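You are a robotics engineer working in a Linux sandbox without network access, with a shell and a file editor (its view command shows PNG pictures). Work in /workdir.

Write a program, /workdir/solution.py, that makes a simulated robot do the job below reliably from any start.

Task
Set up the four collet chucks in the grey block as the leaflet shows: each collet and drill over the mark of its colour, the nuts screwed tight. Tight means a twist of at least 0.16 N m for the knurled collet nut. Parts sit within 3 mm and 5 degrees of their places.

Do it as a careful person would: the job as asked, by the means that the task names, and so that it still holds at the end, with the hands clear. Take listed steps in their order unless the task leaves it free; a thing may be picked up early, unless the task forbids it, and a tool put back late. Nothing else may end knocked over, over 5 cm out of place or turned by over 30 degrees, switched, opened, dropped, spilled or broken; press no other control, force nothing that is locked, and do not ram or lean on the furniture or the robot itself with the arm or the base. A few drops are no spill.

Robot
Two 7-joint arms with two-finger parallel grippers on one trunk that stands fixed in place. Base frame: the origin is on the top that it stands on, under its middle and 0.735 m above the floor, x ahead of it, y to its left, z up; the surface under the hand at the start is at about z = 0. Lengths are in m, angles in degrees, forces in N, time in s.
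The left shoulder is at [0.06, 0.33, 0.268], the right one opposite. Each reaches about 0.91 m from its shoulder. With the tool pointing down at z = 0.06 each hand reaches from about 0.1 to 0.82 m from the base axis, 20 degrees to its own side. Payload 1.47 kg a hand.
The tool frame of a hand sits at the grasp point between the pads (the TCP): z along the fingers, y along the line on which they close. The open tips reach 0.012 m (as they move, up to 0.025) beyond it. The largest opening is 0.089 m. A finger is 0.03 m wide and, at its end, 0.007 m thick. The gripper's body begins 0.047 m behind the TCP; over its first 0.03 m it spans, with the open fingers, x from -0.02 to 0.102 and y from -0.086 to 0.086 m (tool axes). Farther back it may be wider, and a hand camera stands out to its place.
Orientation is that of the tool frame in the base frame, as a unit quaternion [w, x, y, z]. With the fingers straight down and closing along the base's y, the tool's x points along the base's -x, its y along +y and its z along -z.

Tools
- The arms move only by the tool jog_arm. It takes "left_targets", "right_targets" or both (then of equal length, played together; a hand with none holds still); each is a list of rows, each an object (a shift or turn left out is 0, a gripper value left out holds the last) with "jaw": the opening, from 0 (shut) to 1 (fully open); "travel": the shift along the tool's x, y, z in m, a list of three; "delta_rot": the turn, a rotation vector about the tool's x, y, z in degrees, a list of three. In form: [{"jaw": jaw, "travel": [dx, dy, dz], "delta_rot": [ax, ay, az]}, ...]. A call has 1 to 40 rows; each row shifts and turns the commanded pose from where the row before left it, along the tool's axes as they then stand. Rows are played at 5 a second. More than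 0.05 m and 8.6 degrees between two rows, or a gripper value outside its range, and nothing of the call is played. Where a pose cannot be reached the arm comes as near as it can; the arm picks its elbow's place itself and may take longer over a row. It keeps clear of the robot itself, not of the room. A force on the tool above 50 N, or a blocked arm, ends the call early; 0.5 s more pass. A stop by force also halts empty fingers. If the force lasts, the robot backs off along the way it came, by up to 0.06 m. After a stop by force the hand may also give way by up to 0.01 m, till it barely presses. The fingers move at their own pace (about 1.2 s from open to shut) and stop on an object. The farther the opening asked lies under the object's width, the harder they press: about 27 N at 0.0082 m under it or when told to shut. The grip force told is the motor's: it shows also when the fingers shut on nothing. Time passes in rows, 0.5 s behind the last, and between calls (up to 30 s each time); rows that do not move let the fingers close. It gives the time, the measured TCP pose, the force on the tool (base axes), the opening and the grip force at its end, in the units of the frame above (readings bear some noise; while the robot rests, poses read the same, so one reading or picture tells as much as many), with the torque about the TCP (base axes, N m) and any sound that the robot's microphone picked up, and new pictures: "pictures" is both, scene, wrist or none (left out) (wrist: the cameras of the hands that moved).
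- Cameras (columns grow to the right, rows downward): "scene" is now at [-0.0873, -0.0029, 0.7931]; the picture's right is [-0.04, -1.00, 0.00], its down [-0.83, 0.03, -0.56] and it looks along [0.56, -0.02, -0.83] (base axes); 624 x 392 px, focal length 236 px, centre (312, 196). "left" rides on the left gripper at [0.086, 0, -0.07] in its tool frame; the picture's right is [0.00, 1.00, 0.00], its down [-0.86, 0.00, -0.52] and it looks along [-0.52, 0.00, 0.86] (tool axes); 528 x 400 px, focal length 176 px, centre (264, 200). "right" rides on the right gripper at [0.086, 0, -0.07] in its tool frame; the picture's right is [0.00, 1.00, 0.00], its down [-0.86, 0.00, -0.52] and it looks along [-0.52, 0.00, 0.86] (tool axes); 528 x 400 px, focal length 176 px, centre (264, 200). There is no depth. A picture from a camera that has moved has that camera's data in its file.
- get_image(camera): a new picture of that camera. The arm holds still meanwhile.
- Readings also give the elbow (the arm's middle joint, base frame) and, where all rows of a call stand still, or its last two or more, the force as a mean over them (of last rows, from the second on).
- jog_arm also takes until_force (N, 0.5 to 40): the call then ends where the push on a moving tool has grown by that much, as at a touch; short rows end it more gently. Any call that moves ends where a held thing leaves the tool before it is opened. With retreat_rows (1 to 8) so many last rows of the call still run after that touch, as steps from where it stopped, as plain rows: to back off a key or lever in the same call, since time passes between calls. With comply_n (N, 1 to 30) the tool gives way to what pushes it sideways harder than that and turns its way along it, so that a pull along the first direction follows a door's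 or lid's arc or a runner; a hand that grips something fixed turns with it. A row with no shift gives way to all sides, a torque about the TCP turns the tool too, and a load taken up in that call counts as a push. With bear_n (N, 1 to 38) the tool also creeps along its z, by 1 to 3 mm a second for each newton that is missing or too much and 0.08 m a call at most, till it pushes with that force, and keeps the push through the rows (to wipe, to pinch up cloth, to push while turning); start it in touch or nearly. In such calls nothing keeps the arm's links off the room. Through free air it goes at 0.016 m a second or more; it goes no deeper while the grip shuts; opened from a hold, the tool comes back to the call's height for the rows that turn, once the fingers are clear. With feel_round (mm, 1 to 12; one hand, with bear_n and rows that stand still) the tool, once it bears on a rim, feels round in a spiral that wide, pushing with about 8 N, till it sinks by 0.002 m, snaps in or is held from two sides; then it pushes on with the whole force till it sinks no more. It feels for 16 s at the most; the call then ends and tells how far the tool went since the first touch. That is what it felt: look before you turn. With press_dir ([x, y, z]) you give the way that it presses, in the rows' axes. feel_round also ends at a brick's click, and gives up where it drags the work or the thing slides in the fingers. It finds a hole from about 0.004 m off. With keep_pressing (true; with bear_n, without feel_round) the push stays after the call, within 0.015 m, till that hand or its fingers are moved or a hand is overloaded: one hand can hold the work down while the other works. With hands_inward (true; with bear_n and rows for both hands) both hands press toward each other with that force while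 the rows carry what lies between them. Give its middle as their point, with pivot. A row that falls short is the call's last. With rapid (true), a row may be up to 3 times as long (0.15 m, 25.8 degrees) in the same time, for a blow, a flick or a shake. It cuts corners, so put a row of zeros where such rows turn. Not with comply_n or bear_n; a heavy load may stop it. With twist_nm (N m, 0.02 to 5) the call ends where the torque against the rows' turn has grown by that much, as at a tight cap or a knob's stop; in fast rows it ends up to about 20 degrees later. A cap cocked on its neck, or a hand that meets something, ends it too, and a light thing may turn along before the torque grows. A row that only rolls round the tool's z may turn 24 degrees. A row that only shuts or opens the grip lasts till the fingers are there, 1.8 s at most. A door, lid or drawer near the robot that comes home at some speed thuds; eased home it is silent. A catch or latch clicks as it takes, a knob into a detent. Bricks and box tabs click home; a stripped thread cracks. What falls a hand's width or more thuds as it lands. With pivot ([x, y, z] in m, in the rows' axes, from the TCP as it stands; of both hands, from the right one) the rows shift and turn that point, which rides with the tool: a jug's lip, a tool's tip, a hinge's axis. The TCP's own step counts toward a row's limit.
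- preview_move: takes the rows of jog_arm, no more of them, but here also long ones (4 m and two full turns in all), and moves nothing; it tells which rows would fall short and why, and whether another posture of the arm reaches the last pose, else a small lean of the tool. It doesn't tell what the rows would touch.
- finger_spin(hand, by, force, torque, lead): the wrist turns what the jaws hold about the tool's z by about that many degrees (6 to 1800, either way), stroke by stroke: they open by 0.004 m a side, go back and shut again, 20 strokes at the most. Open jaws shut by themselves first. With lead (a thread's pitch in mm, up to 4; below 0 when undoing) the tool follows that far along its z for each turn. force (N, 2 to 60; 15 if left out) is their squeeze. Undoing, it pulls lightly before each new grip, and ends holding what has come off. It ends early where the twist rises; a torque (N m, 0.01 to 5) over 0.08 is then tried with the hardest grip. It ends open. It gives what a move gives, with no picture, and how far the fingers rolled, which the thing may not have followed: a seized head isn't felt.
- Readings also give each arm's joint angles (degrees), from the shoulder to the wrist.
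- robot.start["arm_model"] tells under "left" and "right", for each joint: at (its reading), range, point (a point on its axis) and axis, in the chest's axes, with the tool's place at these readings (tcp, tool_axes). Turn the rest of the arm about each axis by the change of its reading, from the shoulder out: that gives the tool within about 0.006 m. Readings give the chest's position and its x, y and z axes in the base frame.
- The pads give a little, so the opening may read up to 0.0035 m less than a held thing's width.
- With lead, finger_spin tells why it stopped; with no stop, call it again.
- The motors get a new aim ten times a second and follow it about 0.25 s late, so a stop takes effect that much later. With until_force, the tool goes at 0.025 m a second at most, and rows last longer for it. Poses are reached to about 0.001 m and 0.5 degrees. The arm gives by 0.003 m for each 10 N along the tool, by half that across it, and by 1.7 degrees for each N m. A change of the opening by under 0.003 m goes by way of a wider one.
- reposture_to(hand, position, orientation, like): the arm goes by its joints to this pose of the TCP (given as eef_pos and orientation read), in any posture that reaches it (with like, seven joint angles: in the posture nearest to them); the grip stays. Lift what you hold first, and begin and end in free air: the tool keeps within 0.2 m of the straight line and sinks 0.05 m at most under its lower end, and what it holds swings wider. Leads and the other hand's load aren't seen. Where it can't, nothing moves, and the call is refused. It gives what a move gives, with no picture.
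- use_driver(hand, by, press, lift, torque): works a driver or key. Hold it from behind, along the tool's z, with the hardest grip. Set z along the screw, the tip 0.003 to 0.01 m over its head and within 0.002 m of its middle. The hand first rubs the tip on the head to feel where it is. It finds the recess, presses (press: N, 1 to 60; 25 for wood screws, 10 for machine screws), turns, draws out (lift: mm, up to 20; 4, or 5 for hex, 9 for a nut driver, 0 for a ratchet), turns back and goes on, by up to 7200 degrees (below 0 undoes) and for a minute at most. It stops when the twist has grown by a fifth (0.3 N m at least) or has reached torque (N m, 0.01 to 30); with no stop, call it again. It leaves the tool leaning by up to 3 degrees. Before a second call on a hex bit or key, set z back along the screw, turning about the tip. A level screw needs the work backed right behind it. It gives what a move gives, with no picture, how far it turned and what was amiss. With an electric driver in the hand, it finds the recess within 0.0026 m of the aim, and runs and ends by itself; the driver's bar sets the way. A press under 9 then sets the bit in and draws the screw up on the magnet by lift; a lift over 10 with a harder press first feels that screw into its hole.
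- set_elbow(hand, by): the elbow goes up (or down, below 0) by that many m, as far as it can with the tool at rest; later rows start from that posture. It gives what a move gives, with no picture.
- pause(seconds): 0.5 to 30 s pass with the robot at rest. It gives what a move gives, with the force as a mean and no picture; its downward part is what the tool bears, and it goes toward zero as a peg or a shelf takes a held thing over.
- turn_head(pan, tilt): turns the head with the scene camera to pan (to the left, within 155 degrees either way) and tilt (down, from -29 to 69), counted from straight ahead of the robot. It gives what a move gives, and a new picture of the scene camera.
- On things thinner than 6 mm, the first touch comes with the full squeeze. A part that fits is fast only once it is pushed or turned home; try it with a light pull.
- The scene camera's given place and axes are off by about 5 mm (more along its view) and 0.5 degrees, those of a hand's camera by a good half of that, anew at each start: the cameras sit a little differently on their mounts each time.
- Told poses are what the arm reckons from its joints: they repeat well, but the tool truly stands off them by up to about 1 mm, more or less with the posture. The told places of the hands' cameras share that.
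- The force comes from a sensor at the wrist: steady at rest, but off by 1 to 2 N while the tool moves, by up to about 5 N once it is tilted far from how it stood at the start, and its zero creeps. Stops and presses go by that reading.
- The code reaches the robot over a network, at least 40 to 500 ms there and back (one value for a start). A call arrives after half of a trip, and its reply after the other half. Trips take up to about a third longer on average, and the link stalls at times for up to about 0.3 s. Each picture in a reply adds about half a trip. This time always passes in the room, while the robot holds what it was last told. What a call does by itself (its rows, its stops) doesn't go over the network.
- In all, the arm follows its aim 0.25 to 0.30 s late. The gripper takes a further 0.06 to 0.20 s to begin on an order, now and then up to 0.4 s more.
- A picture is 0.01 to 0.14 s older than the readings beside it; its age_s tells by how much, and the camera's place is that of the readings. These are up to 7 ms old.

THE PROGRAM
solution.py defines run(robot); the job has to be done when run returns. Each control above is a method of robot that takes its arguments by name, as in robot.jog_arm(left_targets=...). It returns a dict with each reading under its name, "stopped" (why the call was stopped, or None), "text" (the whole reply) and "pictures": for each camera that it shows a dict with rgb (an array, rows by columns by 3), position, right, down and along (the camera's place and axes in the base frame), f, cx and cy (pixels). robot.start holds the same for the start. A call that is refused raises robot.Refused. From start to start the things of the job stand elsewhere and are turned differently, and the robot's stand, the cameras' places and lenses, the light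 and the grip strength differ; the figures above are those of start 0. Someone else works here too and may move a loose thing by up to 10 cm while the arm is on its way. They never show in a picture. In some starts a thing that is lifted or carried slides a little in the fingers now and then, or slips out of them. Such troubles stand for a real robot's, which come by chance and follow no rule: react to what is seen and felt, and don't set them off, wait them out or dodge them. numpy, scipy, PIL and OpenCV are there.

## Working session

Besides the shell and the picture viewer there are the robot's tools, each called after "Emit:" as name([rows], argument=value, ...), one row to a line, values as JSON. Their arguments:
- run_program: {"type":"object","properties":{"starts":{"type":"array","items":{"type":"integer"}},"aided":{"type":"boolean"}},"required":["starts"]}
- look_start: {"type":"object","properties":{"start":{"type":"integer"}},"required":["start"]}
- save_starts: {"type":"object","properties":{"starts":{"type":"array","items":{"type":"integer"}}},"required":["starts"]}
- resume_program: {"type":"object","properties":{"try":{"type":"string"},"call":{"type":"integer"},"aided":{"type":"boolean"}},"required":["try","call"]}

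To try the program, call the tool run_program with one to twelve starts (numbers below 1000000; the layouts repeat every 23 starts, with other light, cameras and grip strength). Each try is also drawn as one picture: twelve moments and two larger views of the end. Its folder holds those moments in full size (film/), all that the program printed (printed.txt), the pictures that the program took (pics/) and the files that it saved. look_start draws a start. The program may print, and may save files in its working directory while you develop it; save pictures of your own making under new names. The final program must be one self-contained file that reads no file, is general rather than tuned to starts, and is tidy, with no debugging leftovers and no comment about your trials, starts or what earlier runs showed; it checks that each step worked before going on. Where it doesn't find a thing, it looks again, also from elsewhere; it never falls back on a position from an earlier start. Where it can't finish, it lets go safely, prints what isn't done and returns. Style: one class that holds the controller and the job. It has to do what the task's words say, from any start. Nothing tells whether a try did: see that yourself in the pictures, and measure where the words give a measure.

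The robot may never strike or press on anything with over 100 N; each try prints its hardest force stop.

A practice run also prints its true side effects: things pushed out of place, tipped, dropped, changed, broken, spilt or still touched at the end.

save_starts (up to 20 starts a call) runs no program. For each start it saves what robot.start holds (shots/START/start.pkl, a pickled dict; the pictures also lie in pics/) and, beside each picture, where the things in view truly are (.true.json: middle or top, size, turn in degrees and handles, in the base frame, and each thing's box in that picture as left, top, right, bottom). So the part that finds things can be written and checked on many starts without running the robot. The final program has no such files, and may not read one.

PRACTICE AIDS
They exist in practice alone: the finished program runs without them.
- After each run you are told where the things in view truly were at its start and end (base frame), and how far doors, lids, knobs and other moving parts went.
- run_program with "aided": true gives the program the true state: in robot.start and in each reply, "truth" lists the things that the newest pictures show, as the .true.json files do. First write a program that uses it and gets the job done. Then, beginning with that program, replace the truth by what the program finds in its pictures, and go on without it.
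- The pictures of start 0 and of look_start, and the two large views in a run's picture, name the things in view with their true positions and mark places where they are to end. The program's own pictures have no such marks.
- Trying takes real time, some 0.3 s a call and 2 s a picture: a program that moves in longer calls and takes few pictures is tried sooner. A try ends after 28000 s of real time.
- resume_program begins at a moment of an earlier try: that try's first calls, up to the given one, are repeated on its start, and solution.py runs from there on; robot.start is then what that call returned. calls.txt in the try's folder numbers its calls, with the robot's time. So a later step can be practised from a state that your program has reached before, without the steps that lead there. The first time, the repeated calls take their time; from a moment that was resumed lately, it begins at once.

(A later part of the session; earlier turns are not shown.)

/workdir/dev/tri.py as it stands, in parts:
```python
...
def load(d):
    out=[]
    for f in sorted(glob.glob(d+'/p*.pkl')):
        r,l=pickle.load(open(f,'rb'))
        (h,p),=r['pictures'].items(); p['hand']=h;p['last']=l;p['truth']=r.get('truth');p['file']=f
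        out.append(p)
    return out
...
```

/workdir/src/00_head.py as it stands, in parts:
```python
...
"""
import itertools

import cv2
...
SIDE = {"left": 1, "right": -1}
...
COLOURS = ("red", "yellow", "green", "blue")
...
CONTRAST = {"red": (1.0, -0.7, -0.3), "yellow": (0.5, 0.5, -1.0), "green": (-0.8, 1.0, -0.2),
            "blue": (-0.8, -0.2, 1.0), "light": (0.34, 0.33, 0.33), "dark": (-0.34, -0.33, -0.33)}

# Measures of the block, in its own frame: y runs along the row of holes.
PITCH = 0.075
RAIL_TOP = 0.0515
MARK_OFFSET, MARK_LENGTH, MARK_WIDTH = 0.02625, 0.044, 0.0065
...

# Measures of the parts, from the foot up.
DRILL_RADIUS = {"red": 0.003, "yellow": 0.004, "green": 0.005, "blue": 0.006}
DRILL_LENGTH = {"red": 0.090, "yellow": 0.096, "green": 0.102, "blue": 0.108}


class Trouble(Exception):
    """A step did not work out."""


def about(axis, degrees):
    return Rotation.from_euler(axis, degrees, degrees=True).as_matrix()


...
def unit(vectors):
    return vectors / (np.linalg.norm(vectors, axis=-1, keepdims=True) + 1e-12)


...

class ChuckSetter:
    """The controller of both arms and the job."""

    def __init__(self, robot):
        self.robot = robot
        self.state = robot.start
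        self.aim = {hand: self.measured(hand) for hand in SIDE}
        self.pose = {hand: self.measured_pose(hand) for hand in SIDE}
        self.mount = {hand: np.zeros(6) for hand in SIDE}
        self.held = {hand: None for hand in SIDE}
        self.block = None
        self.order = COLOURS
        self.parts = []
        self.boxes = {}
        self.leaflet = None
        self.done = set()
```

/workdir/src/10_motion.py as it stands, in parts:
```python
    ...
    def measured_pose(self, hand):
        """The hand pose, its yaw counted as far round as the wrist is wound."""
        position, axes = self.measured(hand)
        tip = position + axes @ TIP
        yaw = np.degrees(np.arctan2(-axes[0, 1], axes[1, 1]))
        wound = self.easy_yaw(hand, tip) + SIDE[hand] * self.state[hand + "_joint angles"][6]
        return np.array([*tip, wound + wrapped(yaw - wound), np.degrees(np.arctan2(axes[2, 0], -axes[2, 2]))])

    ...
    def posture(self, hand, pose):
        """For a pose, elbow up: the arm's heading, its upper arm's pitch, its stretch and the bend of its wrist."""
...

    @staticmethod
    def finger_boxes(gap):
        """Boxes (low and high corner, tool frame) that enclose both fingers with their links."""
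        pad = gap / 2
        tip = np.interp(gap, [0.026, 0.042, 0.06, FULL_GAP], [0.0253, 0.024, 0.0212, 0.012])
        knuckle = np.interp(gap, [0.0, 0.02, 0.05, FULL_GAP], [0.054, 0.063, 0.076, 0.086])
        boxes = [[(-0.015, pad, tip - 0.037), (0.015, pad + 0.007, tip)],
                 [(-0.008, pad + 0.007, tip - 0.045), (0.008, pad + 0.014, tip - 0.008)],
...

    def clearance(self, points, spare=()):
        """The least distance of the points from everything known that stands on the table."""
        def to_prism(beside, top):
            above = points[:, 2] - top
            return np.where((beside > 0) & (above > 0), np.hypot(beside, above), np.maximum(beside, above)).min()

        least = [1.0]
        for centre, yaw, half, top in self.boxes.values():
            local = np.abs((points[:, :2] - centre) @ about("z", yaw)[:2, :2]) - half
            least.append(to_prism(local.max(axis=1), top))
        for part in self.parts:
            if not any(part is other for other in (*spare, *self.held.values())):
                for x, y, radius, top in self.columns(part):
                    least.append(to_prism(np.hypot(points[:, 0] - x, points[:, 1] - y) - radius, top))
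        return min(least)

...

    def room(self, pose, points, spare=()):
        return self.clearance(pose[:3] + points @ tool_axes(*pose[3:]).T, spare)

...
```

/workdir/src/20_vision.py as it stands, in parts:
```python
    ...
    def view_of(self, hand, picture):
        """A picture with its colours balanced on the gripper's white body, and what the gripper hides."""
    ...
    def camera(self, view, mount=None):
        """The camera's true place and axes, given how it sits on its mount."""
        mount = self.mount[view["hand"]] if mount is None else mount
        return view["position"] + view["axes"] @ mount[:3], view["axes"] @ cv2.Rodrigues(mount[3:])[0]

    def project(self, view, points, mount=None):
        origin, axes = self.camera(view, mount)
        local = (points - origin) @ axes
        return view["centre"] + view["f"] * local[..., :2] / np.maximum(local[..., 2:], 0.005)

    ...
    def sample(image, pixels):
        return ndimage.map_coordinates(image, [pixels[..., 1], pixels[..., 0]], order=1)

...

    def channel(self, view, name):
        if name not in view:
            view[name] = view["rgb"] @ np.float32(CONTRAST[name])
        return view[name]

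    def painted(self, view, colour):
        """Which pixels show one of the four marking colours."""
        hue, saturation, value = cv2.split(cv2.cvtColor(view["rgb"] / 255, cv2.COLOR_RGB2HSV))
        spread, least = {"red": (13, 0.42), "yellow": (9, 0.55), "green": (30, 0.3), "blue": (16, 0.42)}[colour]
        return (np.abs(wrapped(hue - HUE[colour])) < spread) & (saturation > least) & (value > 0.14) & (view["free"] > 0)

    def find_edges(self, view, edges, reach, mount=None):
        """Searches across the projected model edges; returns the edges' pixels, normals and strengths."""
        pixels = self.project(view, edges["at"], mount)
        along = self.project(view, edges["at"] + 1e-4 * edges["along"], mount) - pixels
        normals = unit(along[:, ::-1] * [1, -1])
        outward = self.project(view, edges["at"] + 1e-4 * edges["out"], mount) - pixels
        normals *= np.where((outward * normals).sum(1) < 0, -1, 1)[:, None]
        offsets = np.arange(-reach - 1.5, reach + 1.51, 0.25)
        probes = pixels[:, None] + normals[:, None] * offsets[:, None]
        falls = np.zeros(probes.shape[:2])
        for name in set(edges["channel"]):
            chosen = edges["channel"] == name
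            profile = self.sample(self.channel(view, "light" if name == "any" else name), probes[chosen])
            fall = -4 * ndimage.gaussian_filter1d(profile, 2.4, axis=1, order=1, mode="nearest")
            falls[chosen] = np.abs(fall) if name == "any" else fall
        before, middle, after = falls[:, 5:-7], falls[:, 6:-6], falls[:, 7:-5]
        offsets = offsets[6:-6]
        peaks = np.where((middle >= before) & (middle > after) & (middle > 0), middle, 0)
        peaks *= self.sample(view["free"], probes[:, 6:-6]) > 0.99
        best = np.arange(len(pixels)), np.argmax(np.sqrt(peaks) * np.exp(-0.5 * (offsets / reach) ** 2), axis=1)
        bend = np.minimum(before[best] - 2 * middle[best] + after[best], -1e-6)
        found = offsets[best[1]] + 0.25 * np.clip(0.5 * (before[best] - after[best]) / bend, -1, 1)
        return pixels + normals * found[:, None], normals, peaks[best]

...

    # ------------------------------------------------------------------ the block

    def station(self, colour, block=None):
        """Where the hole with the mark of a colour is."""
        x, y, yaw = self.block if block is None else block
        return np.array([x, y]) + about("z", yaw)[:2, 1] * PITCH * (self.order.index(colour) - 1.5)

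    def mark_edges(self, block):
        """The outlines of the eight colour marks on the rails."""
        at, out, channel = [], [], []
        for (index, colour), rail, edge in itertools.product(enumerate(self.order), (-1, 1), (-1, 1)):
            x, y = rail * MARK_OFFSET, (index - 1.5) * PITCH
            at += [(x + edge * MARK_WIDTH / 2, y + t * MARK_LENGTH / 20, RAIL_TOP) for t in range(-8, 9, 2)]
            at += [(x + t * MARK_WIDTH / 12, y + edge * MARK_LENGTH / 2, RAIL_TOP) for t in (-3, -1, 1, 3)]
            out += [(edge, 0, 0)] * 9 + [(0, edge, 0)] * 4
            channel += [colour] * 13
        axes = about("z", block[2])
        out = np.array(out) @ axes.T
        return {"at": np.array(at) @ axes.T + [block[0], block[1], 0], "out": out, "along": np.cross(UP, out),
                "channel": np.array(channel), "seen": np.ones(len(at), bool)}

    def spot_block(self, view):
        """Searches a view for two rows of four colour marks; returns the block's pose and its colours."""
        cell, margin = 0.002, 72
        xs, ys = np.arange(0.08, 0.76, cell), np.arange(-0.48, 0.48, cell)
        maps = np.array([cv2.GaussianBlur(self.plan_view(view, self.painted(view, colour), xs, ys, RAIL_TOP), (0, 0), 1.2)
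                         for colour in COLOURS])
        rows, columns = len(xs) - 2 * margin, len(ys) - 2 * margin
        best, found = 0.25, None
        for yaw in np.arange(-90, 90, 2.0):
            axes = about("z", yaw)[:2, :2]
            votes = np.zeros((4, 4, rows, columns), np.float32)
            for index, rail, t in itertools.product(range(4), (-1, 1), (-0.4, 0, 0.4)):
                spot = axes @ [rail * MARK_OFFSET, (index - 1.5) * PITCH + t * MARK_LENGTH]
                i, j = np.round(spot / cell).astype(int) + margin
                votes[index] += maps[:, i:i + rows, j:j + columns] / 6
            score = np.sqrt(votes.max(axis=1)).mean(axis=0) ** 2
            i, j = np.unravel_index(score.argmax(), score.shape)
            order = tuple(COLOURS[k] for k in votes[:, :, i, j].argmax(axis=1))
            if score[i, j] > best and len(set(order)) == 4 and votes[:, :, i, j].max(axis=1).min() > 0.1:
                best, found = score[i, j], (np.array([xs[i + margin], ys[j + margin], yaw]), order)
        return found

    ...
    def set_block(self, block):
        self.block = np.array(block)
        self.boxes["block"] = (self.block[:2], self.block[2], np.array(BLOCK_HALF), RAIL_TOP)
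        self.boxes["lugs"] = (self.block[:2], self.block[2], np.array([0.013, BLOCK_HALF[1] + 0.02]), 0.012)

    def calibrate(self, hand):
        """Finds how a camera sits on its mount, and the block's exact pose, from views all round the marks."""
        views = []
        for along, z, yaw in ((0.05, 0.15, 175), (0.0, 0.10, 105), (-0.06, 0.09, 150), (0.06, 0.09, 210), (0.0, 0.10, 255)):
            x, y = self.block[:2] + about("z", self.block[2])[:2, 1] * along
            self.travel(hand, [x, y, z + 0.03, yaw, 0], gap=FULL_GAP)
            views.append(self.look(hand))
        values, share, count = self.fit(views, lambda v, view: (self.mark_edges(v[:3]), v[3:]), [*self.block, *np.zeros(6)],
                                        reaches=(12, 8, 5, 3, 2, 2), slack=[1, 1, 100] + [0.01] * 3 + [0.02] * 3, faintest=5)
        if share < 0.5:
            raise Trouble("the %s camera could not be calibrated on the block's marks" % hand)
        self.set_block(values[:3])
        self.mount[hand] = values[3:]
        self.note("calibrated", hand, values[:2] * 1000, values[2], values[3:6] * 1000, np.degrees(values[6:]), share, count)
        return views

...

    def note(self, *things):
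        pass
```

```bash
cd /workdir; cat $(ls -d runs/* | tail -1)/log.txt | sed 's/, /,/g' | cut -c8-200 | grep -v "first touch\|shift"
```

```text
calibrated left [409.5193,39.9338] -0.151 [3.3178,1.9471,-5.554] [0.1832,-0.0327,0.0303] 0.998 976
calibrated right [410.0512,39.9926] -0.0275 [-1.001,2.0237,-0.8485] [-0.1211,0.0183,-0.1189] 0.999 976
picked chuck None [0.462,-0.207,0.063,217.0,0.0] 0.0317 [0.221,-0.0409,58.2]
  rails 0.0041 92.0
   > stopped in row 3 (right hand): the torque grew by the amount asked*
  yaw -0.2422
T chuck 0 0 3 Y -> [0.4,-0.2,3.5] [0.6,0.2,-0.4] [0.03,-0.06,-0.03] foot 0.009 0 91.0 t 5.3
       after [-0.6,-0.2,0.2] 1 [0.0,0.3,0.4]
  rails 0.0055 83.0
  yaw -6.8869
T chuck 0 0 -5 Y -> [-0.0,0.4,0.5] [0.5,-0.8,4.2] [0.02,0.02,0.47] foot 0.006 0 88.0 t 9.7
       after [-0.7,-0.5,0.2] 0 [0.1,-0.4,-0.6]
  rails 0.0065 104.0
  yaw -8.8702
T chuck 0 0 6 Y -> [-0.1,-0.0,5.6] [0.3,0.1,3.3] [0.02,0.02,0.0] foot 0.011 0 96.0 t 9.5
       after [0.0,0.3,0.3] 0 [0.1,-0.3,-0.5]
   > stopped in row 2 (right hand): it sank and bears again,or is held from two sides*
  placed [0.41,-0.073,0.006] 0 90.0
picked collet red [0.476,0.22,0.024,180.0,0.0] 0.0253 [-0.3038,-0.3962,23.6]
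T collet 2 0 0 L -> [1.5,-0.4,0.9] [-1.2,0.1,1.2] [0.01,0.03,0.0] foot 0.0705 0 95.0 t 3.0
       after [-0.3,0.2,0.3] 0 [0.6,0.2,-0.1]
T collet 0 -2 0 L -> [0.9,-1.3,0.7] [-0.5,1.5,1.5] [0.01,-0.04,-0.01] foot 0.0705 1 95.0 t 3.1
       after [-0.4,0.0,0.1] 0 [0.7,-0.0,0.7]
T collet 0 3 0 L -> [0.5,0.6,0.7] [0.7,-3.1,0.5] [-0.13,-0.03,-0.01] foot 0.0705 0 95.0 t 3.2
       after [-0.2,0.4,0.5] 0 [0.4,0.4,0.1]
   > stopped in row 2 (left hand): it sank and bears again,or is held from two sides*
T collet 0 0 0 F -> [1.2,0.7,1.1] [-0.9,-1.9,1.2] [-0.02,0.0,-0.02] foot 0.0705 1 94.0 t 11.5
       after [-0.8,0.7,0.5] 1 [0.7,0.8,0.1]
T collet 2 0 0 F -> [-0.3,-0.9,0.4] [2.2,0.3,6.8] [-0.01,0.03,-0.01] foot 0.0705 0 95.0 t 19.3
       after [-0.6,-0.4,-0.1] 1 [-2.3,1.4,-4.5]
   > stopped in row 2 (left hand): it sank and bears again,or is held from two sides*
T collet -2 2 0 F -> [0.7,0.5,-0.1] [0.0,-0.1,1.6] [0.02,-0.01,0.0] foot 0.0705 0 95.0 t 11.6
       after [-0.8,0.0,0.1] 0 [0.0,-0.4,-0.3]
   > stopped in row 2 (left hand): it sank and bears again,or is held from two sides*
T collet 0 -3.5 0 F -> [-0.2,-0.8,-0.1] [0.1,0.4,1.8] [-0.03,-0.08,0.02] foot 0.0705 1 95.0 t 6.2
       after [-0.5,-0.0,-0.0] 1 [0.6,-0.1,0.6]
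  placed [0.41,-0.073,0.0705] 0 95.0
picked drill red [0.377,0.282,0.06,160.0,0.0] 0.0061 [-0.5128,-0.2387,55.2]
T drill 1 0 0 L -> [1.4,-0.3,0.4] [0.0,0.0,0.6] [0.02,0.03,0.0] foot 0.07 0 126.0 t 4.0
       after [0.2,0.0,-0.4] 0 [0.5,0.2,-0.2]
T drill -1 0 0 L -> [-0.3,-0.4,0.3] [0.3,-0.3,0.9] [0.03,-0.04,0.01] foot 0.07 0 126.0 t 4.1
       after [0.4,-0.2,0.2] 0 [0.2,0.0,0.4]
T drill 2 0 0 L -> [2.9,-0.4,35.2] [-0.2,0.3,1.1] [-0.04,0.03,0.0] foot 0.105 0 126.0 t 1.6
       after [0.1,-0.2,-0.4] 0 [0.5,0.0,-0.2]
T drill 0 -2 0 L -> [0.6,-1.6,0.1] [-0.6,-0.1,0.8] [0.05,-0.08,0.0] foot 0.07 0 126.0 t 4.0
       after [0.3,0.4,0.5] 0 [0.5,0.6,0.7]
T drill 0 3 0 L -> [1.2,2.6,35.0] [0.0,0.4,0.8] [-0.03,0.05,0.0] foot 0.105 0 126.0 t 1.5
       after [-0.1,-0.1,0.1] 0 [-0.2,0.0,0.3]
T drill 0 0 0 F -> [1.4,-1.9,-0.4] [1.7,2.1,5.0] [0.25,-0.13,-0.01] foot 0.07 2 128.0 t 20.9
       after [0.3,-0.4,-0.1] 0 [-2.3,-0.9,-2.9]
T drill 2 0 0 F -> [2.4,-1.4,-0.6] [0.2,2.9,6.0] [0.19,0.03,-0.01] foot 0.07 3 128.0 t 20.7
       after [0.4,-0.3,-0.5] 3 [-0.9,-0.6,-2.3]
   > stopped in row 2 (left hand): it sank and bears again,or is held from two sides*
T drill -2 2 0 F -> [-7.6,0.3,20.8] [-0.4,0.0,0.8] [0.0,-0.01,-0.01] foot 0.092 9 127.0 t 16.7
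       after [-1.3,-0.5,-1.0] 9 [0.1,0.0,0.2]
   > stopped in row 2 (left hand): it sank and bears again,or is held from two sides*
T drill 0 -3.5 0 F -> [-0.8,-10.9,20.0] [0.1,-0.3,0.2] [0.02,0.07,0.01] foot 0.091 13 126.0 t 11.3
       after [-1.0,-0.6,-1.3] 13 [-0.4,0.2,-0.2]
   > stopped in row 2 (left hand): it sank and bears again,or is held from two sides*
  placed [0.394,-0.068,0.05] 19 127.0
picked nut None [0.538,-0.102,0.01,180.0,-26.0] 0.0408 [4.1052,0.014,8.4836]
T nut 1 0 0 L -> [-0.9,0.6,10.3] [-3.0,0.2,1.0] [0.01,0.11,-0.01] foot 0.0965 0 16.0 t 2.3
       after [0.1,-0.2,0.7] 0 [0.3,-0.7,0.1]
T nut -1 0 0 L -> [-0.0,-0.3,0.4] [0.6,0.2,1.3] [0.0,-0.03,-0.01] foot 0.0865 0 16.0 t 2.9
       after [-0.5,0.4,0.6] 1 [-0.3,-0.1,-0.2]
T nut 2 0 0 L -> [1.8,0.0,3.9] [-0.6,-0.3,0.2] [-0.01,0.05,0.01] foot 0.0905 0 16.0 t 2.8
       after [-0.5,0.2,0.7] 0 [-0.1,-0.3,-0.2]
T nut 0 -2 0 L -> [0.4,-0.8,0.4] [1.1,2.5,1.0] [0.07,0.01,-0.01] foot 0.0865 0 16.0 t 2.9
       after [-0.5,0.2,1.0] 0 [-0.1,-0.3,0.1]
T nut 0 3 0 L -> [-0.1,3.3,5.9] [0.0,0.2,1.3] [-0.07,0.02,0.03] foot 0.0925 0 16.0 t 2.7
       after [0.2,0.5,0.5] 0 [0.1,-0.0,0.0]
T nut 0 0 0 F -> [-0.2,0.5,0.5] [0.1,-1.6,7.7] [0.02,0.16,0.04] foot 0.0865 0 14.0 t 19.2
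       after [0.2,-0.4,1.0] 0 [-1.5,-0.3,-3.6]
T nut 2 0 0 F -> [0.3,-0.1,0.6] [1.8,1.5,3.5] [-0.08,0.07,-0.02] foot 0.0865 0 17.0 t 18.9
       after [-0.8,0.1,0.7] 1 [-1.2,-1.2,-2.3]
   > stopped in row 2 (right hand): it sank and bears again,or is held from two sides*
T nut -2 2 0 F -> [0.3,0.2,0.2] [0.6,0.0,1.3] [-0.04,0.0,0.03] foot 0.0865 0 16.0 t 6.6
       after [-0.3,-0.4,0.4] 0 [0.3,-0.1,0.6]
   > stopped in row 2 (right hand): it sank and bears again,or is held from two sides*
T nut 0 -3.5 0 F -> [0.5,-0.6,0.2] [0.4,1.0,1.1] [0.0,0.03,-0.02] foot 0.0865 0 15.0 t 5.2
       after [-0.2,-0.2,0.0] 0 [-0.1,-0.1,0.4]
```

```bash
cd /workdir && cat > dev/show.py <<'E'
import pickle,glob,numpy as np,cv2,sys
def recs(run,tag):
    for f in sorted(glob.glob(f'runs/{run}/v*.pkl')):
        d=pickle.load(open(f,'rb'))
        if d['tag']==tag: d['file']=f; yield d
def grid(ims,cols,out='/tmp/m.png'):
    ims=list(ims)
    while len(ims)%cols: ims.append(ims[0]*0)
    cv2.imwrite(out,np.vstack([np.hstack(ims[i:i+cols]) for i in range(0,len(ims),cols)]))
if __name__=='__main__':
    ims=[]
    for k in('chuck','collet','drill','nut'):
        for t in('hover','gripped','carried'):
            d=list(recs('014_start15',t+' '+k))[1]
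            ims.append(cv2.resize(np.asarray(d['pic']['rgb'])[150:320,164:364,::-1],None,fx=2,fy=2,interpolation=cv2.INTER_CUBIC))
    grid(ims,3)
E
python dev/show.py
```

```text
(no output)
```

View /tmp/m.png

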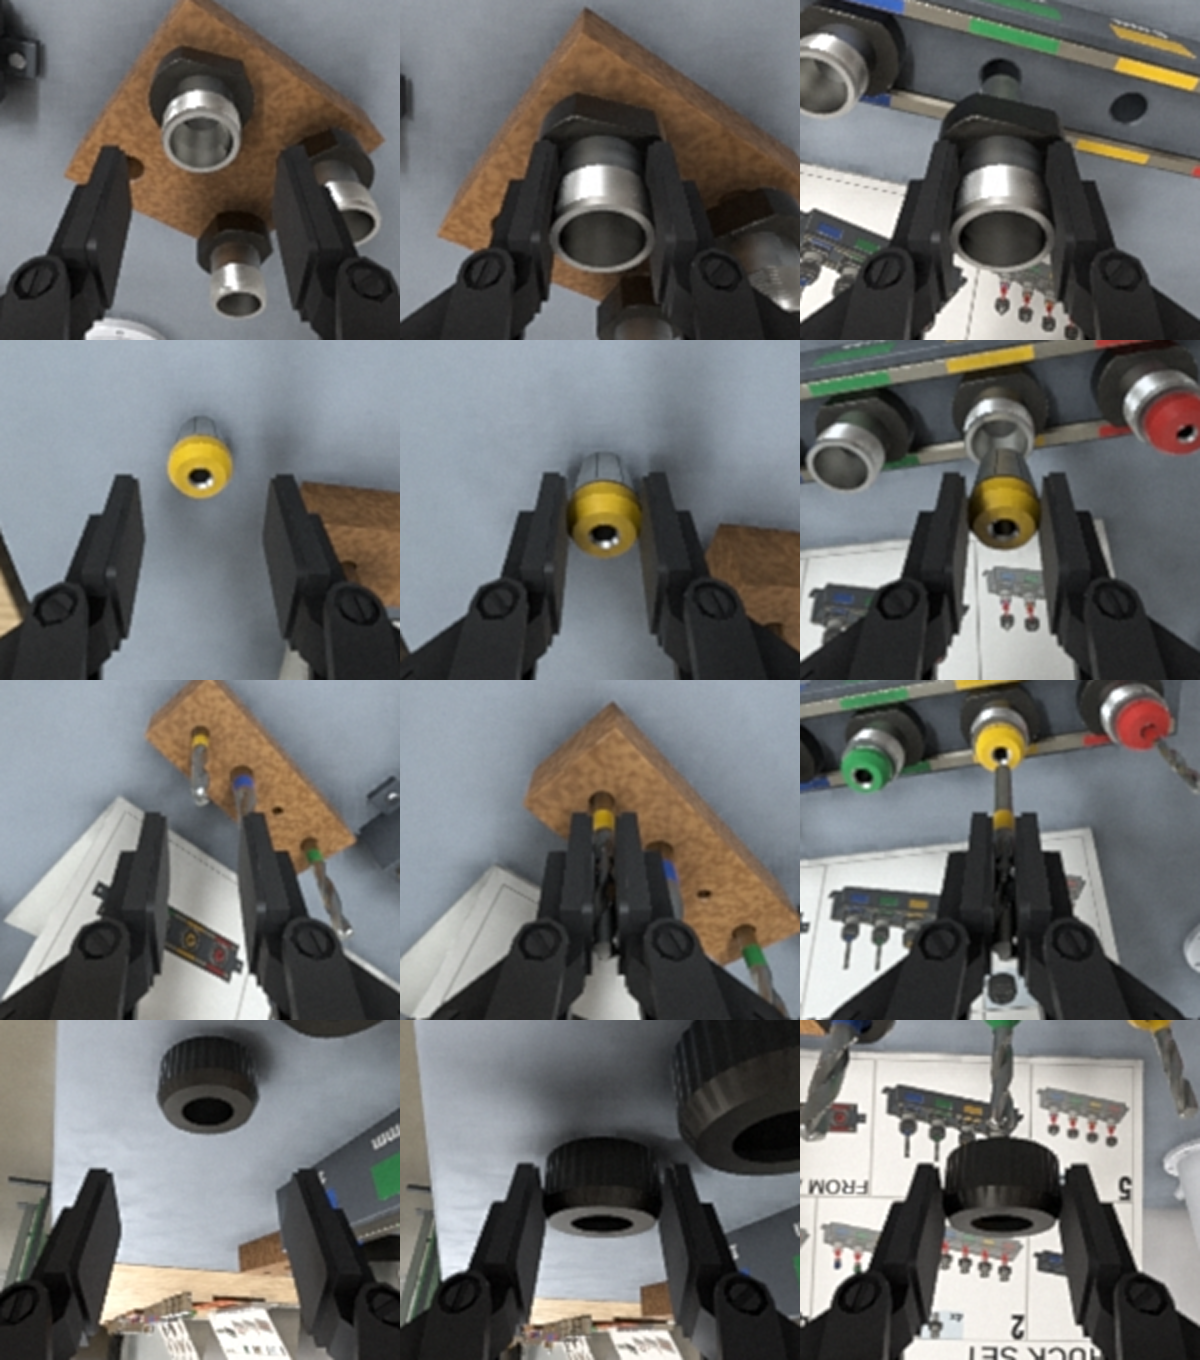

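```bash
cd /workdir && cp -r src src_v1 && python - <<'E'
p='src/00_head.py'; s=open(p).read()
s=s.replace("import itertools\n","import functools\nimport itertools\n")
a=s.index("# Measures of the parts"); b=s.index("class Trouble")
s=s[:a]+'''# Measures of the parts, from the foot up.
DRILL_RADIUS = {"red": 0.003, "yellow": 0.004, "green": 0.005, "blue": 0.006}
DRILL_LENGTH = {"red": 0.090, "yellow": 0.096, "green": 0.102, "blue": 0.108}
FLATS = 0.020


'''+s[b:]
s=s.replace('''class ChuckSetter:''','''@functools.cache
def pieces(kind, colour):
    """A part as convex pieces: how each stands out in a picture, its (height, radius) profile and its corners.

    The first piece is the one to spot the part by; a profile of one entry is the mouth of a hole.
    """
    if kind == "chuck":
        shape = [("dark", [(0.034, 0.025), (0.050, 0.025)]), ("any", [(0.070, 0.016), (0.086, 0.016)]),
                 ("dark", [(0.086, 0.013)]), ("any", [(0.050, 0.015), (0.070, 0.015)]), ("any", [(0.0, 0.010), (0.034, 0.010)])]
    elif kind == "collet":
        shape = [(colour, [(0.024, 0.013), (0.030, 0.013), (0.035, 0.010)]), ("any", [(0.0, 0.009), (0.022, 0.012)]),
                 ("not " + colour, [(0.035, DRILL_RADIUS[colour] + 0.001)])]
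    elif kind == "drill":
        radius, length = DRILL_RADIUS[colour], DRILL_LENGTH[colour]
        shape = [(colour, [(0.035, radius), (0.042, radius)]), ("any", [(0.0, radius), (length - 0.6 * radius, radius), (length, 0.0)])]
    else:
        shape = [("dark", [(0.0, 0.021), (0.017, 0.021), (0.023, 0.0175)]), ("dark", [(0.023, 0.0105)]), ("dark", [(0.0, 0.016)])]
    angles = np.linspace(0, 2 * np.pi, 60, endpoint=False)
    flats = FLATS if kind == "chuck" else 1.0
    return [(channel, np.array(profile),
             np.concatenate([np.column_stack([r * np.cos(angles), np.clip(r * np.sin(angles), -flats, flats), z + 0 * angles])
                             for z, r in profile]))
            for channel, profile in shape]


class ChuckSetter:''')
open(p,'w').write(s)

p='src/20_vision.py'; s=open(p).read()
a=s.index("    def channel"); b=s.index("    def painted")
s=s[:a]+'''    @staticmethod
    def channel(view, name):
        if name not in view:
            view[name] = view["rgb"] @ np.float32(CONTRAST[name.split()[-1]]) * (-1 if name.startswith("not") else 1)
        return view[name]

'''+s[b:]
a=s.index("    def find_edges"); b=s.index("    # ------------------------------------------------------------------ the block")
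s=s[:a]+'''    def outline(self, view, shape, origin, axes, mount=None):
        """Points (in the thing's frame) along the outlines of its pieces, with their normals in the picture and channels."""
        eye = (self.camera(view)[0] - origin) @ axes
        at, normals, channels = [], [], []
        for channel, profile, corners in shape:
            if len(profile) == 1 and (eye[2] - profile[0, 0]) * (1 if profile[0, 0] else -1) < 0.2 * np.linalg.norm(eye):
                continue
            pixels = self.project(view, origin + corners @ axes.T, mount)
            loop = cv2.convexHull(pixels.astype(np.float32), returnPoints=False)[:, 0]
            loop = np.append(loop, loop[0])
            sides = np.diff(pixels[loop], axis=0)
            way = np.append(0, np.cumsum(np.linalg.norm(sides, axis=1)))
            stops = np.linspace(0, way[-1], int(np.clip(way[-1] / 2, 12, 120)) + 1)[1:] - 0.01
            points = np.column_stack([np.interp(stops, way, line) for line in corners[loop].T])
            rays = points[:, None] + unit(eye - points)[:, None] * SIGHT_LINE[:, None]
            seen = np.ones(len(points), bool)
            for _, other, extent in shape:
                if len(other) > 1 and other is not profile:
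                    radius = np.interp(rays[..., 2], *other.T, left=0, right=0) - 0.0002
                    seen &= ~((np.hypot(rays[..., 0], rays[..., 1]) < radius) & (np.abs(rays[..., 1]) < extent[:, 1].max())).any(axis=1)
            at.append(points[seen])
            normals.append(unit(sides[np.searchsorted(way, stops[seen]) - 1, ::-1] * [1, -1]))
            channels += [channel] * seen.sum()
        return np.concatenate(at), np.concatenate(normals), np.array(channels)

    def in_sight(self, view, points, spare, mount=None):
        """Which points are in the picture, with neither the gripper nor another known thing before them."""
        seen = self.sample(view["free"], self.project(view, points, mount)) > 0.99
        if spare is not None and seen.any():
            rays = points[seen, None] + unit(self.camera(view)[0] - points[seen])[:, None] * SIGHT_LINE[:, None]
            seen[seen] = (self.distances(rays.reshape(-1, 3), spare).reshape(rays.shape[:2]) > -0.0005).all(axis=1)
        return seen

    def find_edges(self, view, pixels, normals, channels, reach):
        """Searches along the normals for edges; returns how far off they lie and how strong they are."""
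        offsets = np.arange(-reach - 1.5, reach + 1.51, 0.25)
        probes = pixels[:, None] + normals[:, None] * offsets[:, None]
        falls = np.zeros(probes.shape[:2])
        for name in set(channels):
            chosen = channels == name
            images = np.moveaxis(view["rgb"], 2, 0) if name == "any" else [self.channel(view, name)]
            profiles = np.array([self.sample(image, probes[chosen]) for image in images])
            fall = -4 * ndimage.gaussian_filter1d(profiles, 2.4, order=1, mode="nearest")
            falls[chosen] = np.sqrt((fall ** 2).mean(axis=0)) if name == "any" else fall[0]
        before, middle, after = falls[:, 5:-7], falls[:, 6:-6], falls[:, 7:-5]
        offsets = offsets[6:-6]
        peaks = np.where((middle >= before) & (middle > after) & (middle > 0), middle, 0)
        peaks *= self.sample(view["free"], probes[:, 6:-6]) > 0.99
        best = np.arange(len(pixels)), np.argmax(np.sqrt(peaks) * np.exp(-0.5 * (offsets / reach) ** 2), axis=1)
        bend = np.minimum(before[best] - 2 * middle[best] + after[best], -1e-6)
        return offsets[best[1]] + 0.25 * np.clip(0.5 * (before[best] - after[best]) / bend, -1, 1), peaks[best]

    def fit(self, views, shape, model, slack, reaches=(5, 3, 2), spare=None, start=None):
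        """Fits the outlines of a shape to the edges in the views.

        model(values) gives the shape's origin and axes and the camera's mount; the values are expected within
        slack of zero. The result is the values, the share of the outline in sight that lies on edges, and the
        number of its points that do.
        """
        slack = np.asarray(slack, float)
        values = np.zeros(len(slack)) if start is None else np.asarray(start, float)
        for reach in reaches:
            origin, axes, mount = model(values)
            matches, sought = [], 0
            for view in views:
                at, normals, channels = self.outline(view, shape, origin, axes, mount)
                seen = self.in_sight(view, origin + at @ axes.T, spare, mount)
                pixels, normals = self.project(view, origin + at[seen] @ axes.T, mount), normals[seen]
                offsets, strength = self.find_edges(view, pixels, normals, channels[seen], reach)
                good = strength > FAINTEST_EDGE
                matches.append((view, at[seen][good], (pixels + normals * offsets[:, None])[good], normals[good]))
                sought += seen.sum()

            def misfit(trial):
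                origin, axes, mount = model(trial * slack)
                errors = [((self.project(view, origin + at @ axes.T, mount) - pixels) * normals).sum(axis=1)
                          for view, at, pixels, normals in matches]
                return np.concatenate(errors)

            def softened(trial):
                errors = misfit(trial) / (0.2 * reach)
                return np.append(trial, 0.2 * reach * np.sign(errors) * np.sqrt(np.log1p(errors ** 2)))

            values = slack * least_squares(softened, values / slack, method="lm", max_nfev=60, xtol=1e-3, ftol=1e-3).x
        count = int((np.abs(misfit(values / slack)) < 0.8).sum())
        return values, count / max(sought, 1), count

'''+s[b:]
a=s.index("    def mark_edges"); b=s.index("    def spot_block")
s=s[:a]+'''    def marks(self):
        """The eight colour marks on the rails, as the pieces of a shape."""
        corners = np.array([(x * MARK_WIDTH / 2, y * MARK_LENGTH / 2, RAIL_TOP) for x in (-1, 1) for y in (-1, 1)])
        return [(colour, (), corners + [rail * MARK_OFFSET, (index - 1.5) * PITCH, 0])
                for index, colour in enumerate(self.order) for rail in (-1, 1)]

    def block_model(self, values):
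        x, y, yaw = self.block + values[:3]
        return np.array([x, y, 0.0]), about("z", yaw), values[3:] if len(values) > 3 else None

'''+s[b:]
a=s.index("        values, share, count = self.fit(views, lambda v, view"); b=s.index("    def note")
s=s[:a]+'''        values, share, count = self.fit(views, self.marks(), self.block_model, [0.05, 0.05, 20] + [0.01] * 3 + [0.02] * 3,
                                        reaches=(12, 8, 5, 3, 2, 2))
        if share < 0.5:
            raise Trouble("the %s camera could not be calibrated on the block's marks" % hand)
        self.set_block(self.block + values[:3])
        self.mount[hand] = values[3:]
        self.note("calibrated", hand, self.block[:2] * 1000, self.block[2], values[3:6] * 1000, np.degrees(values[6:]), share, count)
        return views

    def station_in(self, view, colour):
        """A hole's place as this view shows it, which takes out the arm's own error in this posture."""
        change, share, count = self.fit([view], self.marks(), self.block_model, [0.002, 0.002, 0.3], reaches=(3, 2))
        return self.station(colour, self.block + change if count > 30 else None)

'''+s[b:]
open(p,'w').write(s)

p='src/00_head.py'; s=open(p).read()
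s=s.replace('''"dark": (-0.34, -0.33, -0.33)}
''','''"dark": (-0.34, -0.33, -0.33)}
FAINTEST_EDGE = 2.5
SIGHT_LINE = np.geomspace(0.0005, 0.11, 22)
''').replace('"light": (0.34, 0.33, 0.33), ','')
s=s.replace('''    return Rotation.from_euler(axis, degrees, degrees=True).as_matrix()''','''    return cv2.Rodrigues(np.radians(degrees) * np.eye(3)["xyz".index(axis)])[0]''')
open(p,'w').write(s)

p='src/10_motion.py'; s=open(p).read()
a=s.index("    def clearance"); b=s.index("    def room(")
s=s[:a]+'''    def distances(self, points, spare=()):
        """How far each point is from everything known that stands on the table."""
        def to_prism(beside, top):
            above = points[:, 2] - top
            return np.where((beside > 0) & (above > 0), np.hypot(beside, above), np.maximum(beside, above))

        least = np.ones(len(points))
        for centre, yaw, half, top in self.boxes.values():
            local = np.abs((points[:, :2] - centre) @ about("z", yaw)[:2, :2]) - half
            least = np.minimum(least, to_prism(np.maximum(local[:, 0], local[:, 1]), top))
        low, high = points[:, :2].min(axis=0) - 0.06, points[:, :2].max(axis=0) + 0.06
        for part in self.parts:
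            if not any(part is other for other in (*spare, *self.held.values())):
                for x, y, radius, top in self.columns(part):
                    if low[0] < x < high[0] and low[1] < y < high[1]:
                        least = np.minimum(least, to_prism(np.hypot(points[:, 0] - x, points[:, 1] - y) - radius, top))
        return least

    def clearance(self, points, spare=()):
        return self.distances(points, spare).min()

    @staticmethod
    def columns(part):
        """Upright cylinders (x, y, radius, top) that enclose a part."""
        axis, columns = part["axes"][:, 2], []
        for _, profile, _ in pieces(part["kind"], part["colour"]):
            if len(profile) > 1:
                (first, last), radius, slant = profile[[0, -1], 0], profile[:, 1].max(), np.hypot(*axis[:2])
                centres = part["foot"] + np.outer(np.linspace(first, last, int((last - first) * slant / 0.006) + 2), axis)
                if slant < 0.02:
                    centres = centres[[np.argmax(centres[:, 2])]]
                columns += [(x, y, radius, z + radius * slant) for x, y, z in centres]
        return columns

'''+s[b:]
open(p,'w').write(s)
E
cat > dev/off.py <<'E'
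"""offline helpers"""
import pickle,glob,sys,time,os
sys.path.insert(0,'/workdir/dev')
exec(''.join(open(f).read() for f in sorted(glob.glob('/workdir/src/*.py'))))
from show import grid
np.set_printoptions(precision=2,suppress=True,linewidth=200)
CN={'six':'red','eight':'yellow','ten':'green','twelve':'blue'}
def job(d):
    J=ChuckSetter.__new__(ChuckSetter); J.state=d['state']; J.mount={h:d['mount'] for h in SIDE}; J.held={h:None for h in SIDE}; J.order=COLOURS; J.parts=[]; J.boxes={}; J.block=None; J.leaflet=None
    if d['block'] is not None: J.set_block(d['block'])
    return J
def view(J,d): J.state=d['state']; return J.view_of(d['hand'],d['pic'])
def tparts(d):
    o=[]
    for t in d['truth']:
        k=t['name'].split()[-1]
        if k in('chuck','collet','drill','nut'): o.append(dict(kind=k,colour=CN.get(t['name'].split()[0]),foot=np.array(t['centre'])-[0,0,t['size'][2]/2],axes=about('z',t['yaw']),tilt=t['tilt'],centre=np.array(t['centre']),yaw=t['yaw']))
    return o
def tboxes(J,d):
    for t in d['truth']:
        if t['name'].split()[-1] in('board','block'): J.boxes[t['name']]=(np.array(t['centre'][:2]),t['yaw'],np.array(t['size'][:2])/2,t['foot_top_z'][1])
def recs(pat,tags=None):
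    for f in sorted(glob.glob(f'/workdir/runs/{pat}/v*.pkl')):
        d=pickle.load(open(f,'rb')); d['file']=f[14:]
        if tags is None or d['tag'] in tags: yield d
def draw(J,v,parts,half=50,scale=4,at=None):
    c=J.project(v,parts[0]['foot']+parts[0]['axes']@pieces(parts[0]['kind'],parts[0]['colour'])[0][2].mean(0) if at is None else at).round().astype(int)
    M=np.float32([[scale,0,scale*(half-c[0])],[0,scale,scale*(half-c[1])]])
    im=cv2.warpAffine(np.clip(v['rgb'][...,::-1]*1.2,0,255).astype(np.uint8),M,(2*half*scale,)*2,flags=cv2.INTER_CUBIC)
    for p in parts:
        a,n,ch=J.outline(v,pieces(p['kind'],p['colour']),p['foot'],p['axes']); px=J.project(v,p['foot']+a@p['axes'].T)
        for q in px: cv2.circle(im,tuple(((q-c+half)*scale).round().astype(int).tolist()),1,(255,0,255),-1)
    return im
E
cat > /tmp/a.py <<'E'
exec(open('/workdir/dev/off.py').read())
D=list(recs('014_start15'))
for a,b in((1,6),(8,13)):
    J=job(D[a]); V=[view(J,d) for d in D[a:b]]; t=time.time()
    v,sh,n=J.fit(V,J.marks(),J.block_model,[0.05,0.05,20]+[0.01]*3+[0.02]*3,reaches=(12,8,5,3,2,2)); print((J.block+v[:3])*[1000,1000,1],v[3:6]*1000,np.degrees(v[6:]),sh,n,time.time()-t)
ims=[]
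for k in('chuck','collet','drill','nut'):
  for tag,i in(('hover',0),('around',0),('around',3)):
    d=[d for d in D if d['tag']==tag+' '+k][i]; J=job(d); v=view(J,d); tip=J.measured_pose(d['hand'])
    p=min([p for p in tparts(d) if p['kind']==k],key=lambda p:np.linalg.norm(p['foot'][:2]-tip[:2])); ims.append(draw(J,v,[p],half=48,scale=4,at=p['foot']+[0,0,{'chuck':.066,'drill':.07}.get(k,.015)]))
grid(ims,4)
E
python /tmp/a.py
```

```text
[409.44 -59.59   0.05] [-1.38  3.2   2.48] [ 0.03  0.01 -0.12] 0.9982227488151659 1685 0.2613232135772705
[409.06 -60.43   0.15] [-0.62 -1.19  1.46] [-0.07 -0.22 -0.36] 0.9964306960142773 1675 0.23931288719177246
```

View /tmp/m.png

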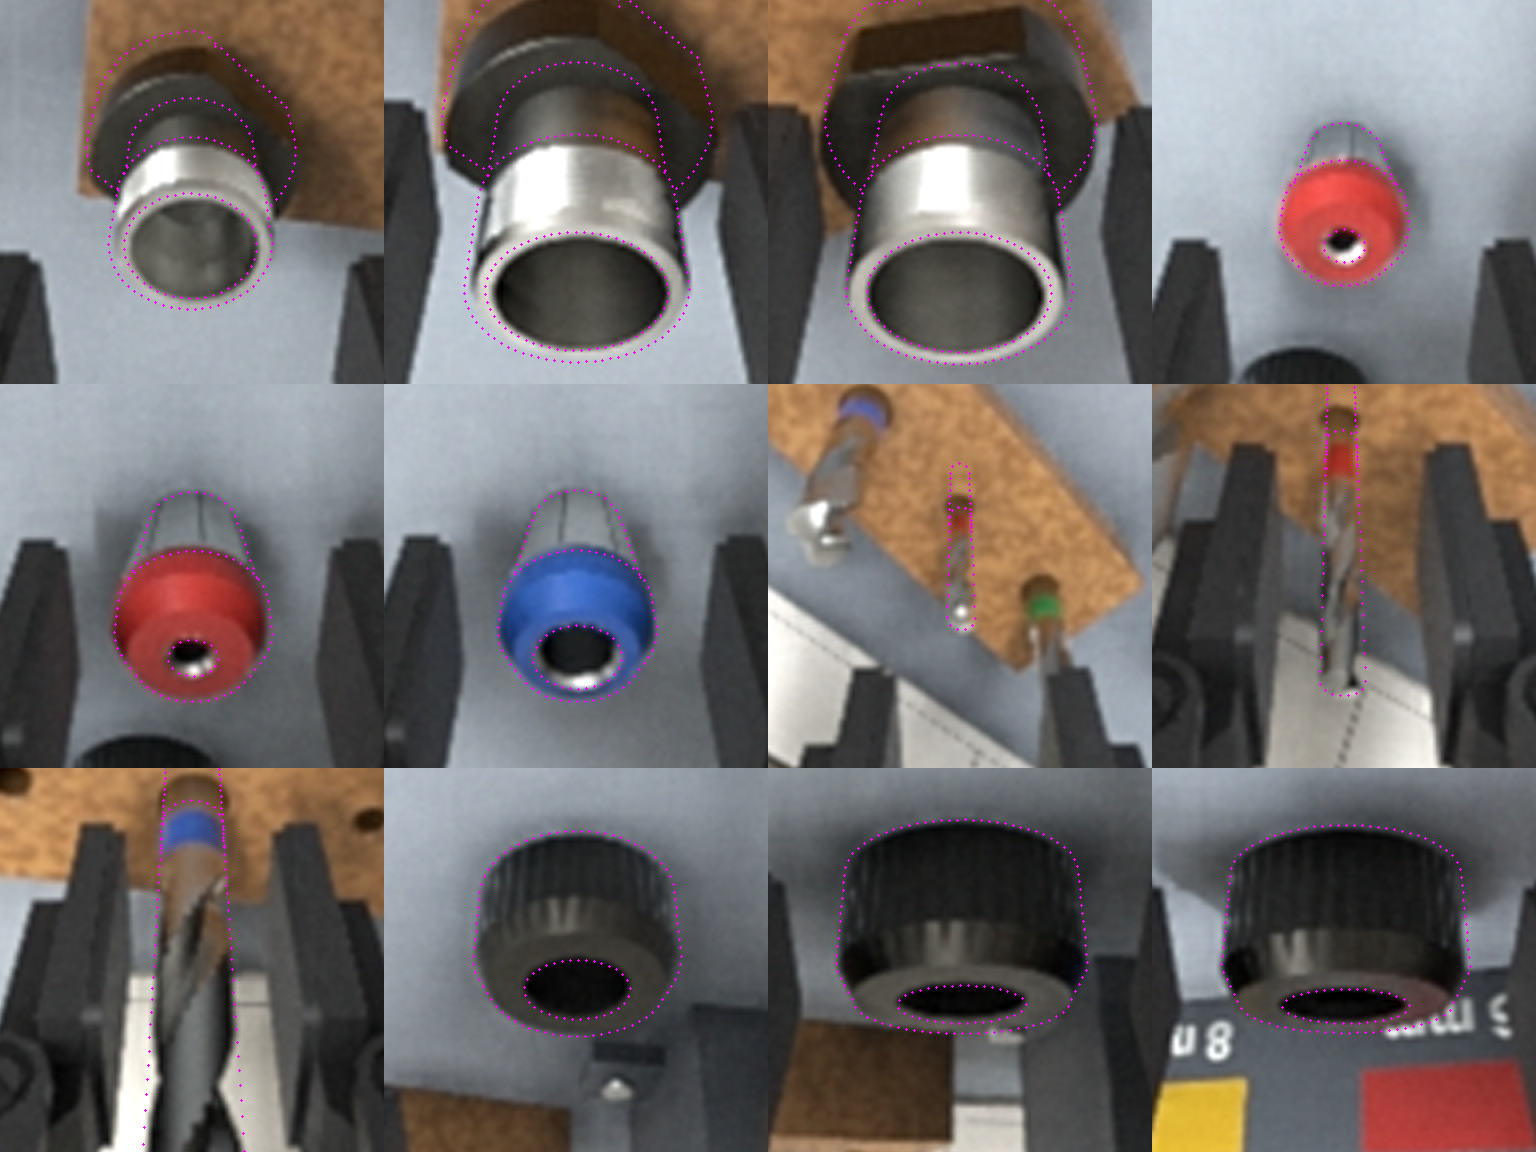

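```bash
cd /workdir && cat > dev/dims.py <<'E'
exec(open('/workdir/dev/off.py').read())
from scipy.sparse import lil_matrix
ang=np.linspace(0,2*np.pi,60,endpoint=False)
def mk(shape,flats=1): return [(c,np.array(p)/1000,np.concatenate([np.column_stack([r*np.cos(ang),np.clip(r*np.sin(ang),-flats,flats),z+0*ang]) for z,r in np.array(p)/1000])) for c,p in shape]
R=lambda c:DRILL_RADIUS[c]*1000; L=lambda c:DRILL_LENGTH[c]*1000
M={'chuck':([40,54,25,20,70,16,15.5,12.3,15],lambda v,c:mk([('dark',[(v[0],v[2]),(v[1],v[2])]),('any',[(v[4],v[5]),(85,v[5]),(86,v[6])]),('dark',[(86,v[7])]),('any',[(v[1],v[8]),(v[4],v[8])]),('any',[(0,10),(v[0],10)])],v[3]/1000)),
'collet':([24,30,13,10,9,12,1],lambda v,c:mk([(c,[(v[0],v[2]),(v[1],v[2]),(35,v[3])]),('any',[(0,v[4]),(22,v[5])]),('not '+c,[(35,R(c)+v[6])])])),
'nut':([21,17,17.5,10.5,0],lambda v,c:mk([('dark',[(v[4],v[0]),(v[1],v[0]),(23,v[2])]),('dark',[(23,v[3])])])),
'drill':([37,44,0,0,0],lambda v,c:mk([(c,[(v[0],R(c)+v[2]),(v[1],R(c)+v[2])]),('any',[(0,R(c)+v[3]),(L(c)-.6*R(c)+v[4],R(c)+v[3]),(L(c)+v[4],0)])]))}
D=[d for p in('012_start0','014_start7','014_start15','014_start8') for d in recs(p)]
for k in sys.argv[1:]:
    v=np.array(M[k][0],float); f=M[k][1]; S=[]
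    for d in D:
        if d['tag'].split(' ')[0] not in('hover','around','placed','tight') or d['tag']=='placed nut' and k=='nut': continue
        J=job(d); J.parts=tparts(d); tboxes(J,d); w=view(J,d); cam=J.camera(w)[0]
        for p in J.parts:
            if p['kind']==k and p['tilt']==0 and np.linalg.norm(p['centre']-cam)<0.19: S.append((J,w,p))
    S=S[::max(1,len(S)//70)]; off=np.zeros((len(S),2))
    for reach in(4,3,2,2):
        E=[]
        for (J,w,p),o in zip(S,off):
            sh=f(v,p['colour']); O=p['foot']+[*o/1000,0]; e=[]
            tag=[(str(i),a,b) for i,(_,a,b) in enumerate(sh)]
            at,n,ix=J.outline(w,tag,O,p['axes']); ix=ix.astype(int); P=O+at@p['axes'].T; s=J.in_sight(w,P,[p])
            px=J.project(w,P[s]); n=n[s]; ix=ix[s]
            if s.sum()<5: E.append([]); continue
            of,st=J.find_edges(w,px,n,np.array([sh[i][0] for i in ix]),reach); g=st>4
            E.append([(i,n[g&(ix==i)],((px*n).sum(1)+of)[g&(ix==i)]) for i in set(ix[g])])
        def res(x,j):
            J,w,p=S[j]; sh=f(x[:-2],p['colour']); O=p['foot']+[*x[-2:]/1000,0]
            return np.concatenate([x[-2:]*2]+[(J.project(w,O+sh[i][2]@p['axes'].T)@n.T).max(0)-t for i,n,t in E[j]])
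        for it in range(2):
            N=len(v)+2*len(S); H=np.eye(N)*.3; g=np.zeros(N); rs=[]
            for j in range(len(S)):
                x=np.r_[v,off[j]]; r=res(x,j); Jm=np.array([(res(x+0.02*e,j)-r)/0.02 for e in np.eye(len(x))]).T; wt=1/(1+(r/(0.2*reach))**2); wt[:2]=1
                ix=np.r_[np.arange(len(v)),len(v)+2*j,len(v)+2*j+1]; H[np.ix_(ix,ix)]+=Jm.T@(Jm*wt[:,None]); g[ix]+=Jm.T@(wt*r); rs.append(r[2:])
            st=-np.linalg.solve(H,g); v+=st[:len(v)]; off+=st[len(v):].reshape(-1,2)
    print(k,len(S),v,'med',np.median(np.abs(np.concatenate(rs))).round(2),'off',off.mean(0),off.std(0))
E
python dev/dims.py chuck collet nut drill
```

```text
chuck 76 [40.21 55.84 24.47 19.57 71.4  15.75 14.77 12.66 14.83] med 0.24 off [0.13 0.05] [0.54 0.66]
collet 81 [23.35 29.63 12.61  9.51  9.51 11.22  1.05] med 0.22 off [0.09 0.2 ] [0.42 0.31]
nut 75 [20.39 17.55 17.4  10.57  0.37] med 0.38 off [0.2 0.1] [0.58 0.67]
drill 107 [37.61 44.63 -0.25 -0.2  -0.57] med 0.36 off [-0.05  0.09] [0.22 0.32]
```

```bash
cd /workdir && for g in 1.6 2.2; do sed "s/w=view(J,d); cam/w=view(J,d); w['rgb']=(w['rgb']\/110)**$g*110; cam/" dev/dims.py > /tmp/d$g.py; python /tmp/d$g.py chuck collet nut drill > /tmp/o$g & done; wait; cat /tmp/o1.6 /tmp/o2.2
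```

```text
chuck 76 [40.23 55.89 24.53 19.62 71.47 15.72 14.77 12.71 14.83] med 0.22 off [0.13 0.05] [0.55 0.67]
collet 81 [23.62 29.82 12.75  9.73  9.45 11.23  1.03] med 0.24 off [0.15 0.22] [0.4  0.34]
nut 75 [20.47 17.57 17.46 10.63  0.35] med 0.37 off [0.2 0.1] [0.57 0.68]
drill 107 [37.86 45.92  0.11 -0.18 -0.61] med 0.36 off [-0.07  0.09] [0.21 0.31]
chuck 76 [40.23 55.9  24.6  19.66 71.52 15.69 14.75 12.75 14.82] med 0.22 off [0.13 0.05] [0.55 0.66]
collet 81 [23.86 29.76 12.89  9.87  9.4  11.53  1.04] med 0.31 off [0.17 0.22] [0.39 0.34]
nut 75 [20.55 17.5  17.46 10.68  0.27] med 0.37 off [0.17 0.08] [0.55 0.64]
drill 107 [38.01 46.41  0.3  -0.15 -0.66] med 0.38 off [-0.09  0.08] [0.21 0.31]
```

```bash
cd /workdir && sed -i "s/foot=np.array(t\['centre'\])-\[0,0,t\['size'\]\[2\]\/2\],axes/foot=np.array(t['centre'])-[0,0,t['size'][2]\/2+0.0005*(k in('collet','nut') and t['centre'][2]<.03)],axes/" dev/off.py && sed -i "s/\[(v\[4\],v\[0\]),(v\[1\],v\[0\])/[(0,v[0]-v[4]),(1,v[0]),(v[1],v[0])/; s/\[21,17,17.5,10.5,0\]/[20.5,17.5,17.5,10.5,0.5]/" dev/dims.py && python dev/dims.py collet nut; cat > /tmp/a.py <<'E'
exec(open('/workdir/dev/off.py').read())
D=list(recs('014_start7',['trouble']))+list(recs('017_start0',['hover nut']))+list(recs('014_start7',['survey']))[::3]+list(recs('014_start8',['survey']))[1:2]
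grid([np.asarray(d['pic']['rgb'])[...,::-1] for d in D],3)
E
python /tmp/a.py
```

```text
collet 81 [23.37 29.73 12.63  9.61  9.56 11.2   1.06] med 0.22 off [0.01 0.2 ] [0.4  0.29]
nut 75 [20.55 17.45 17.67 10.6   0.87] med 0.25 off [0.05 0.1 ] [0.54 0.61]
```

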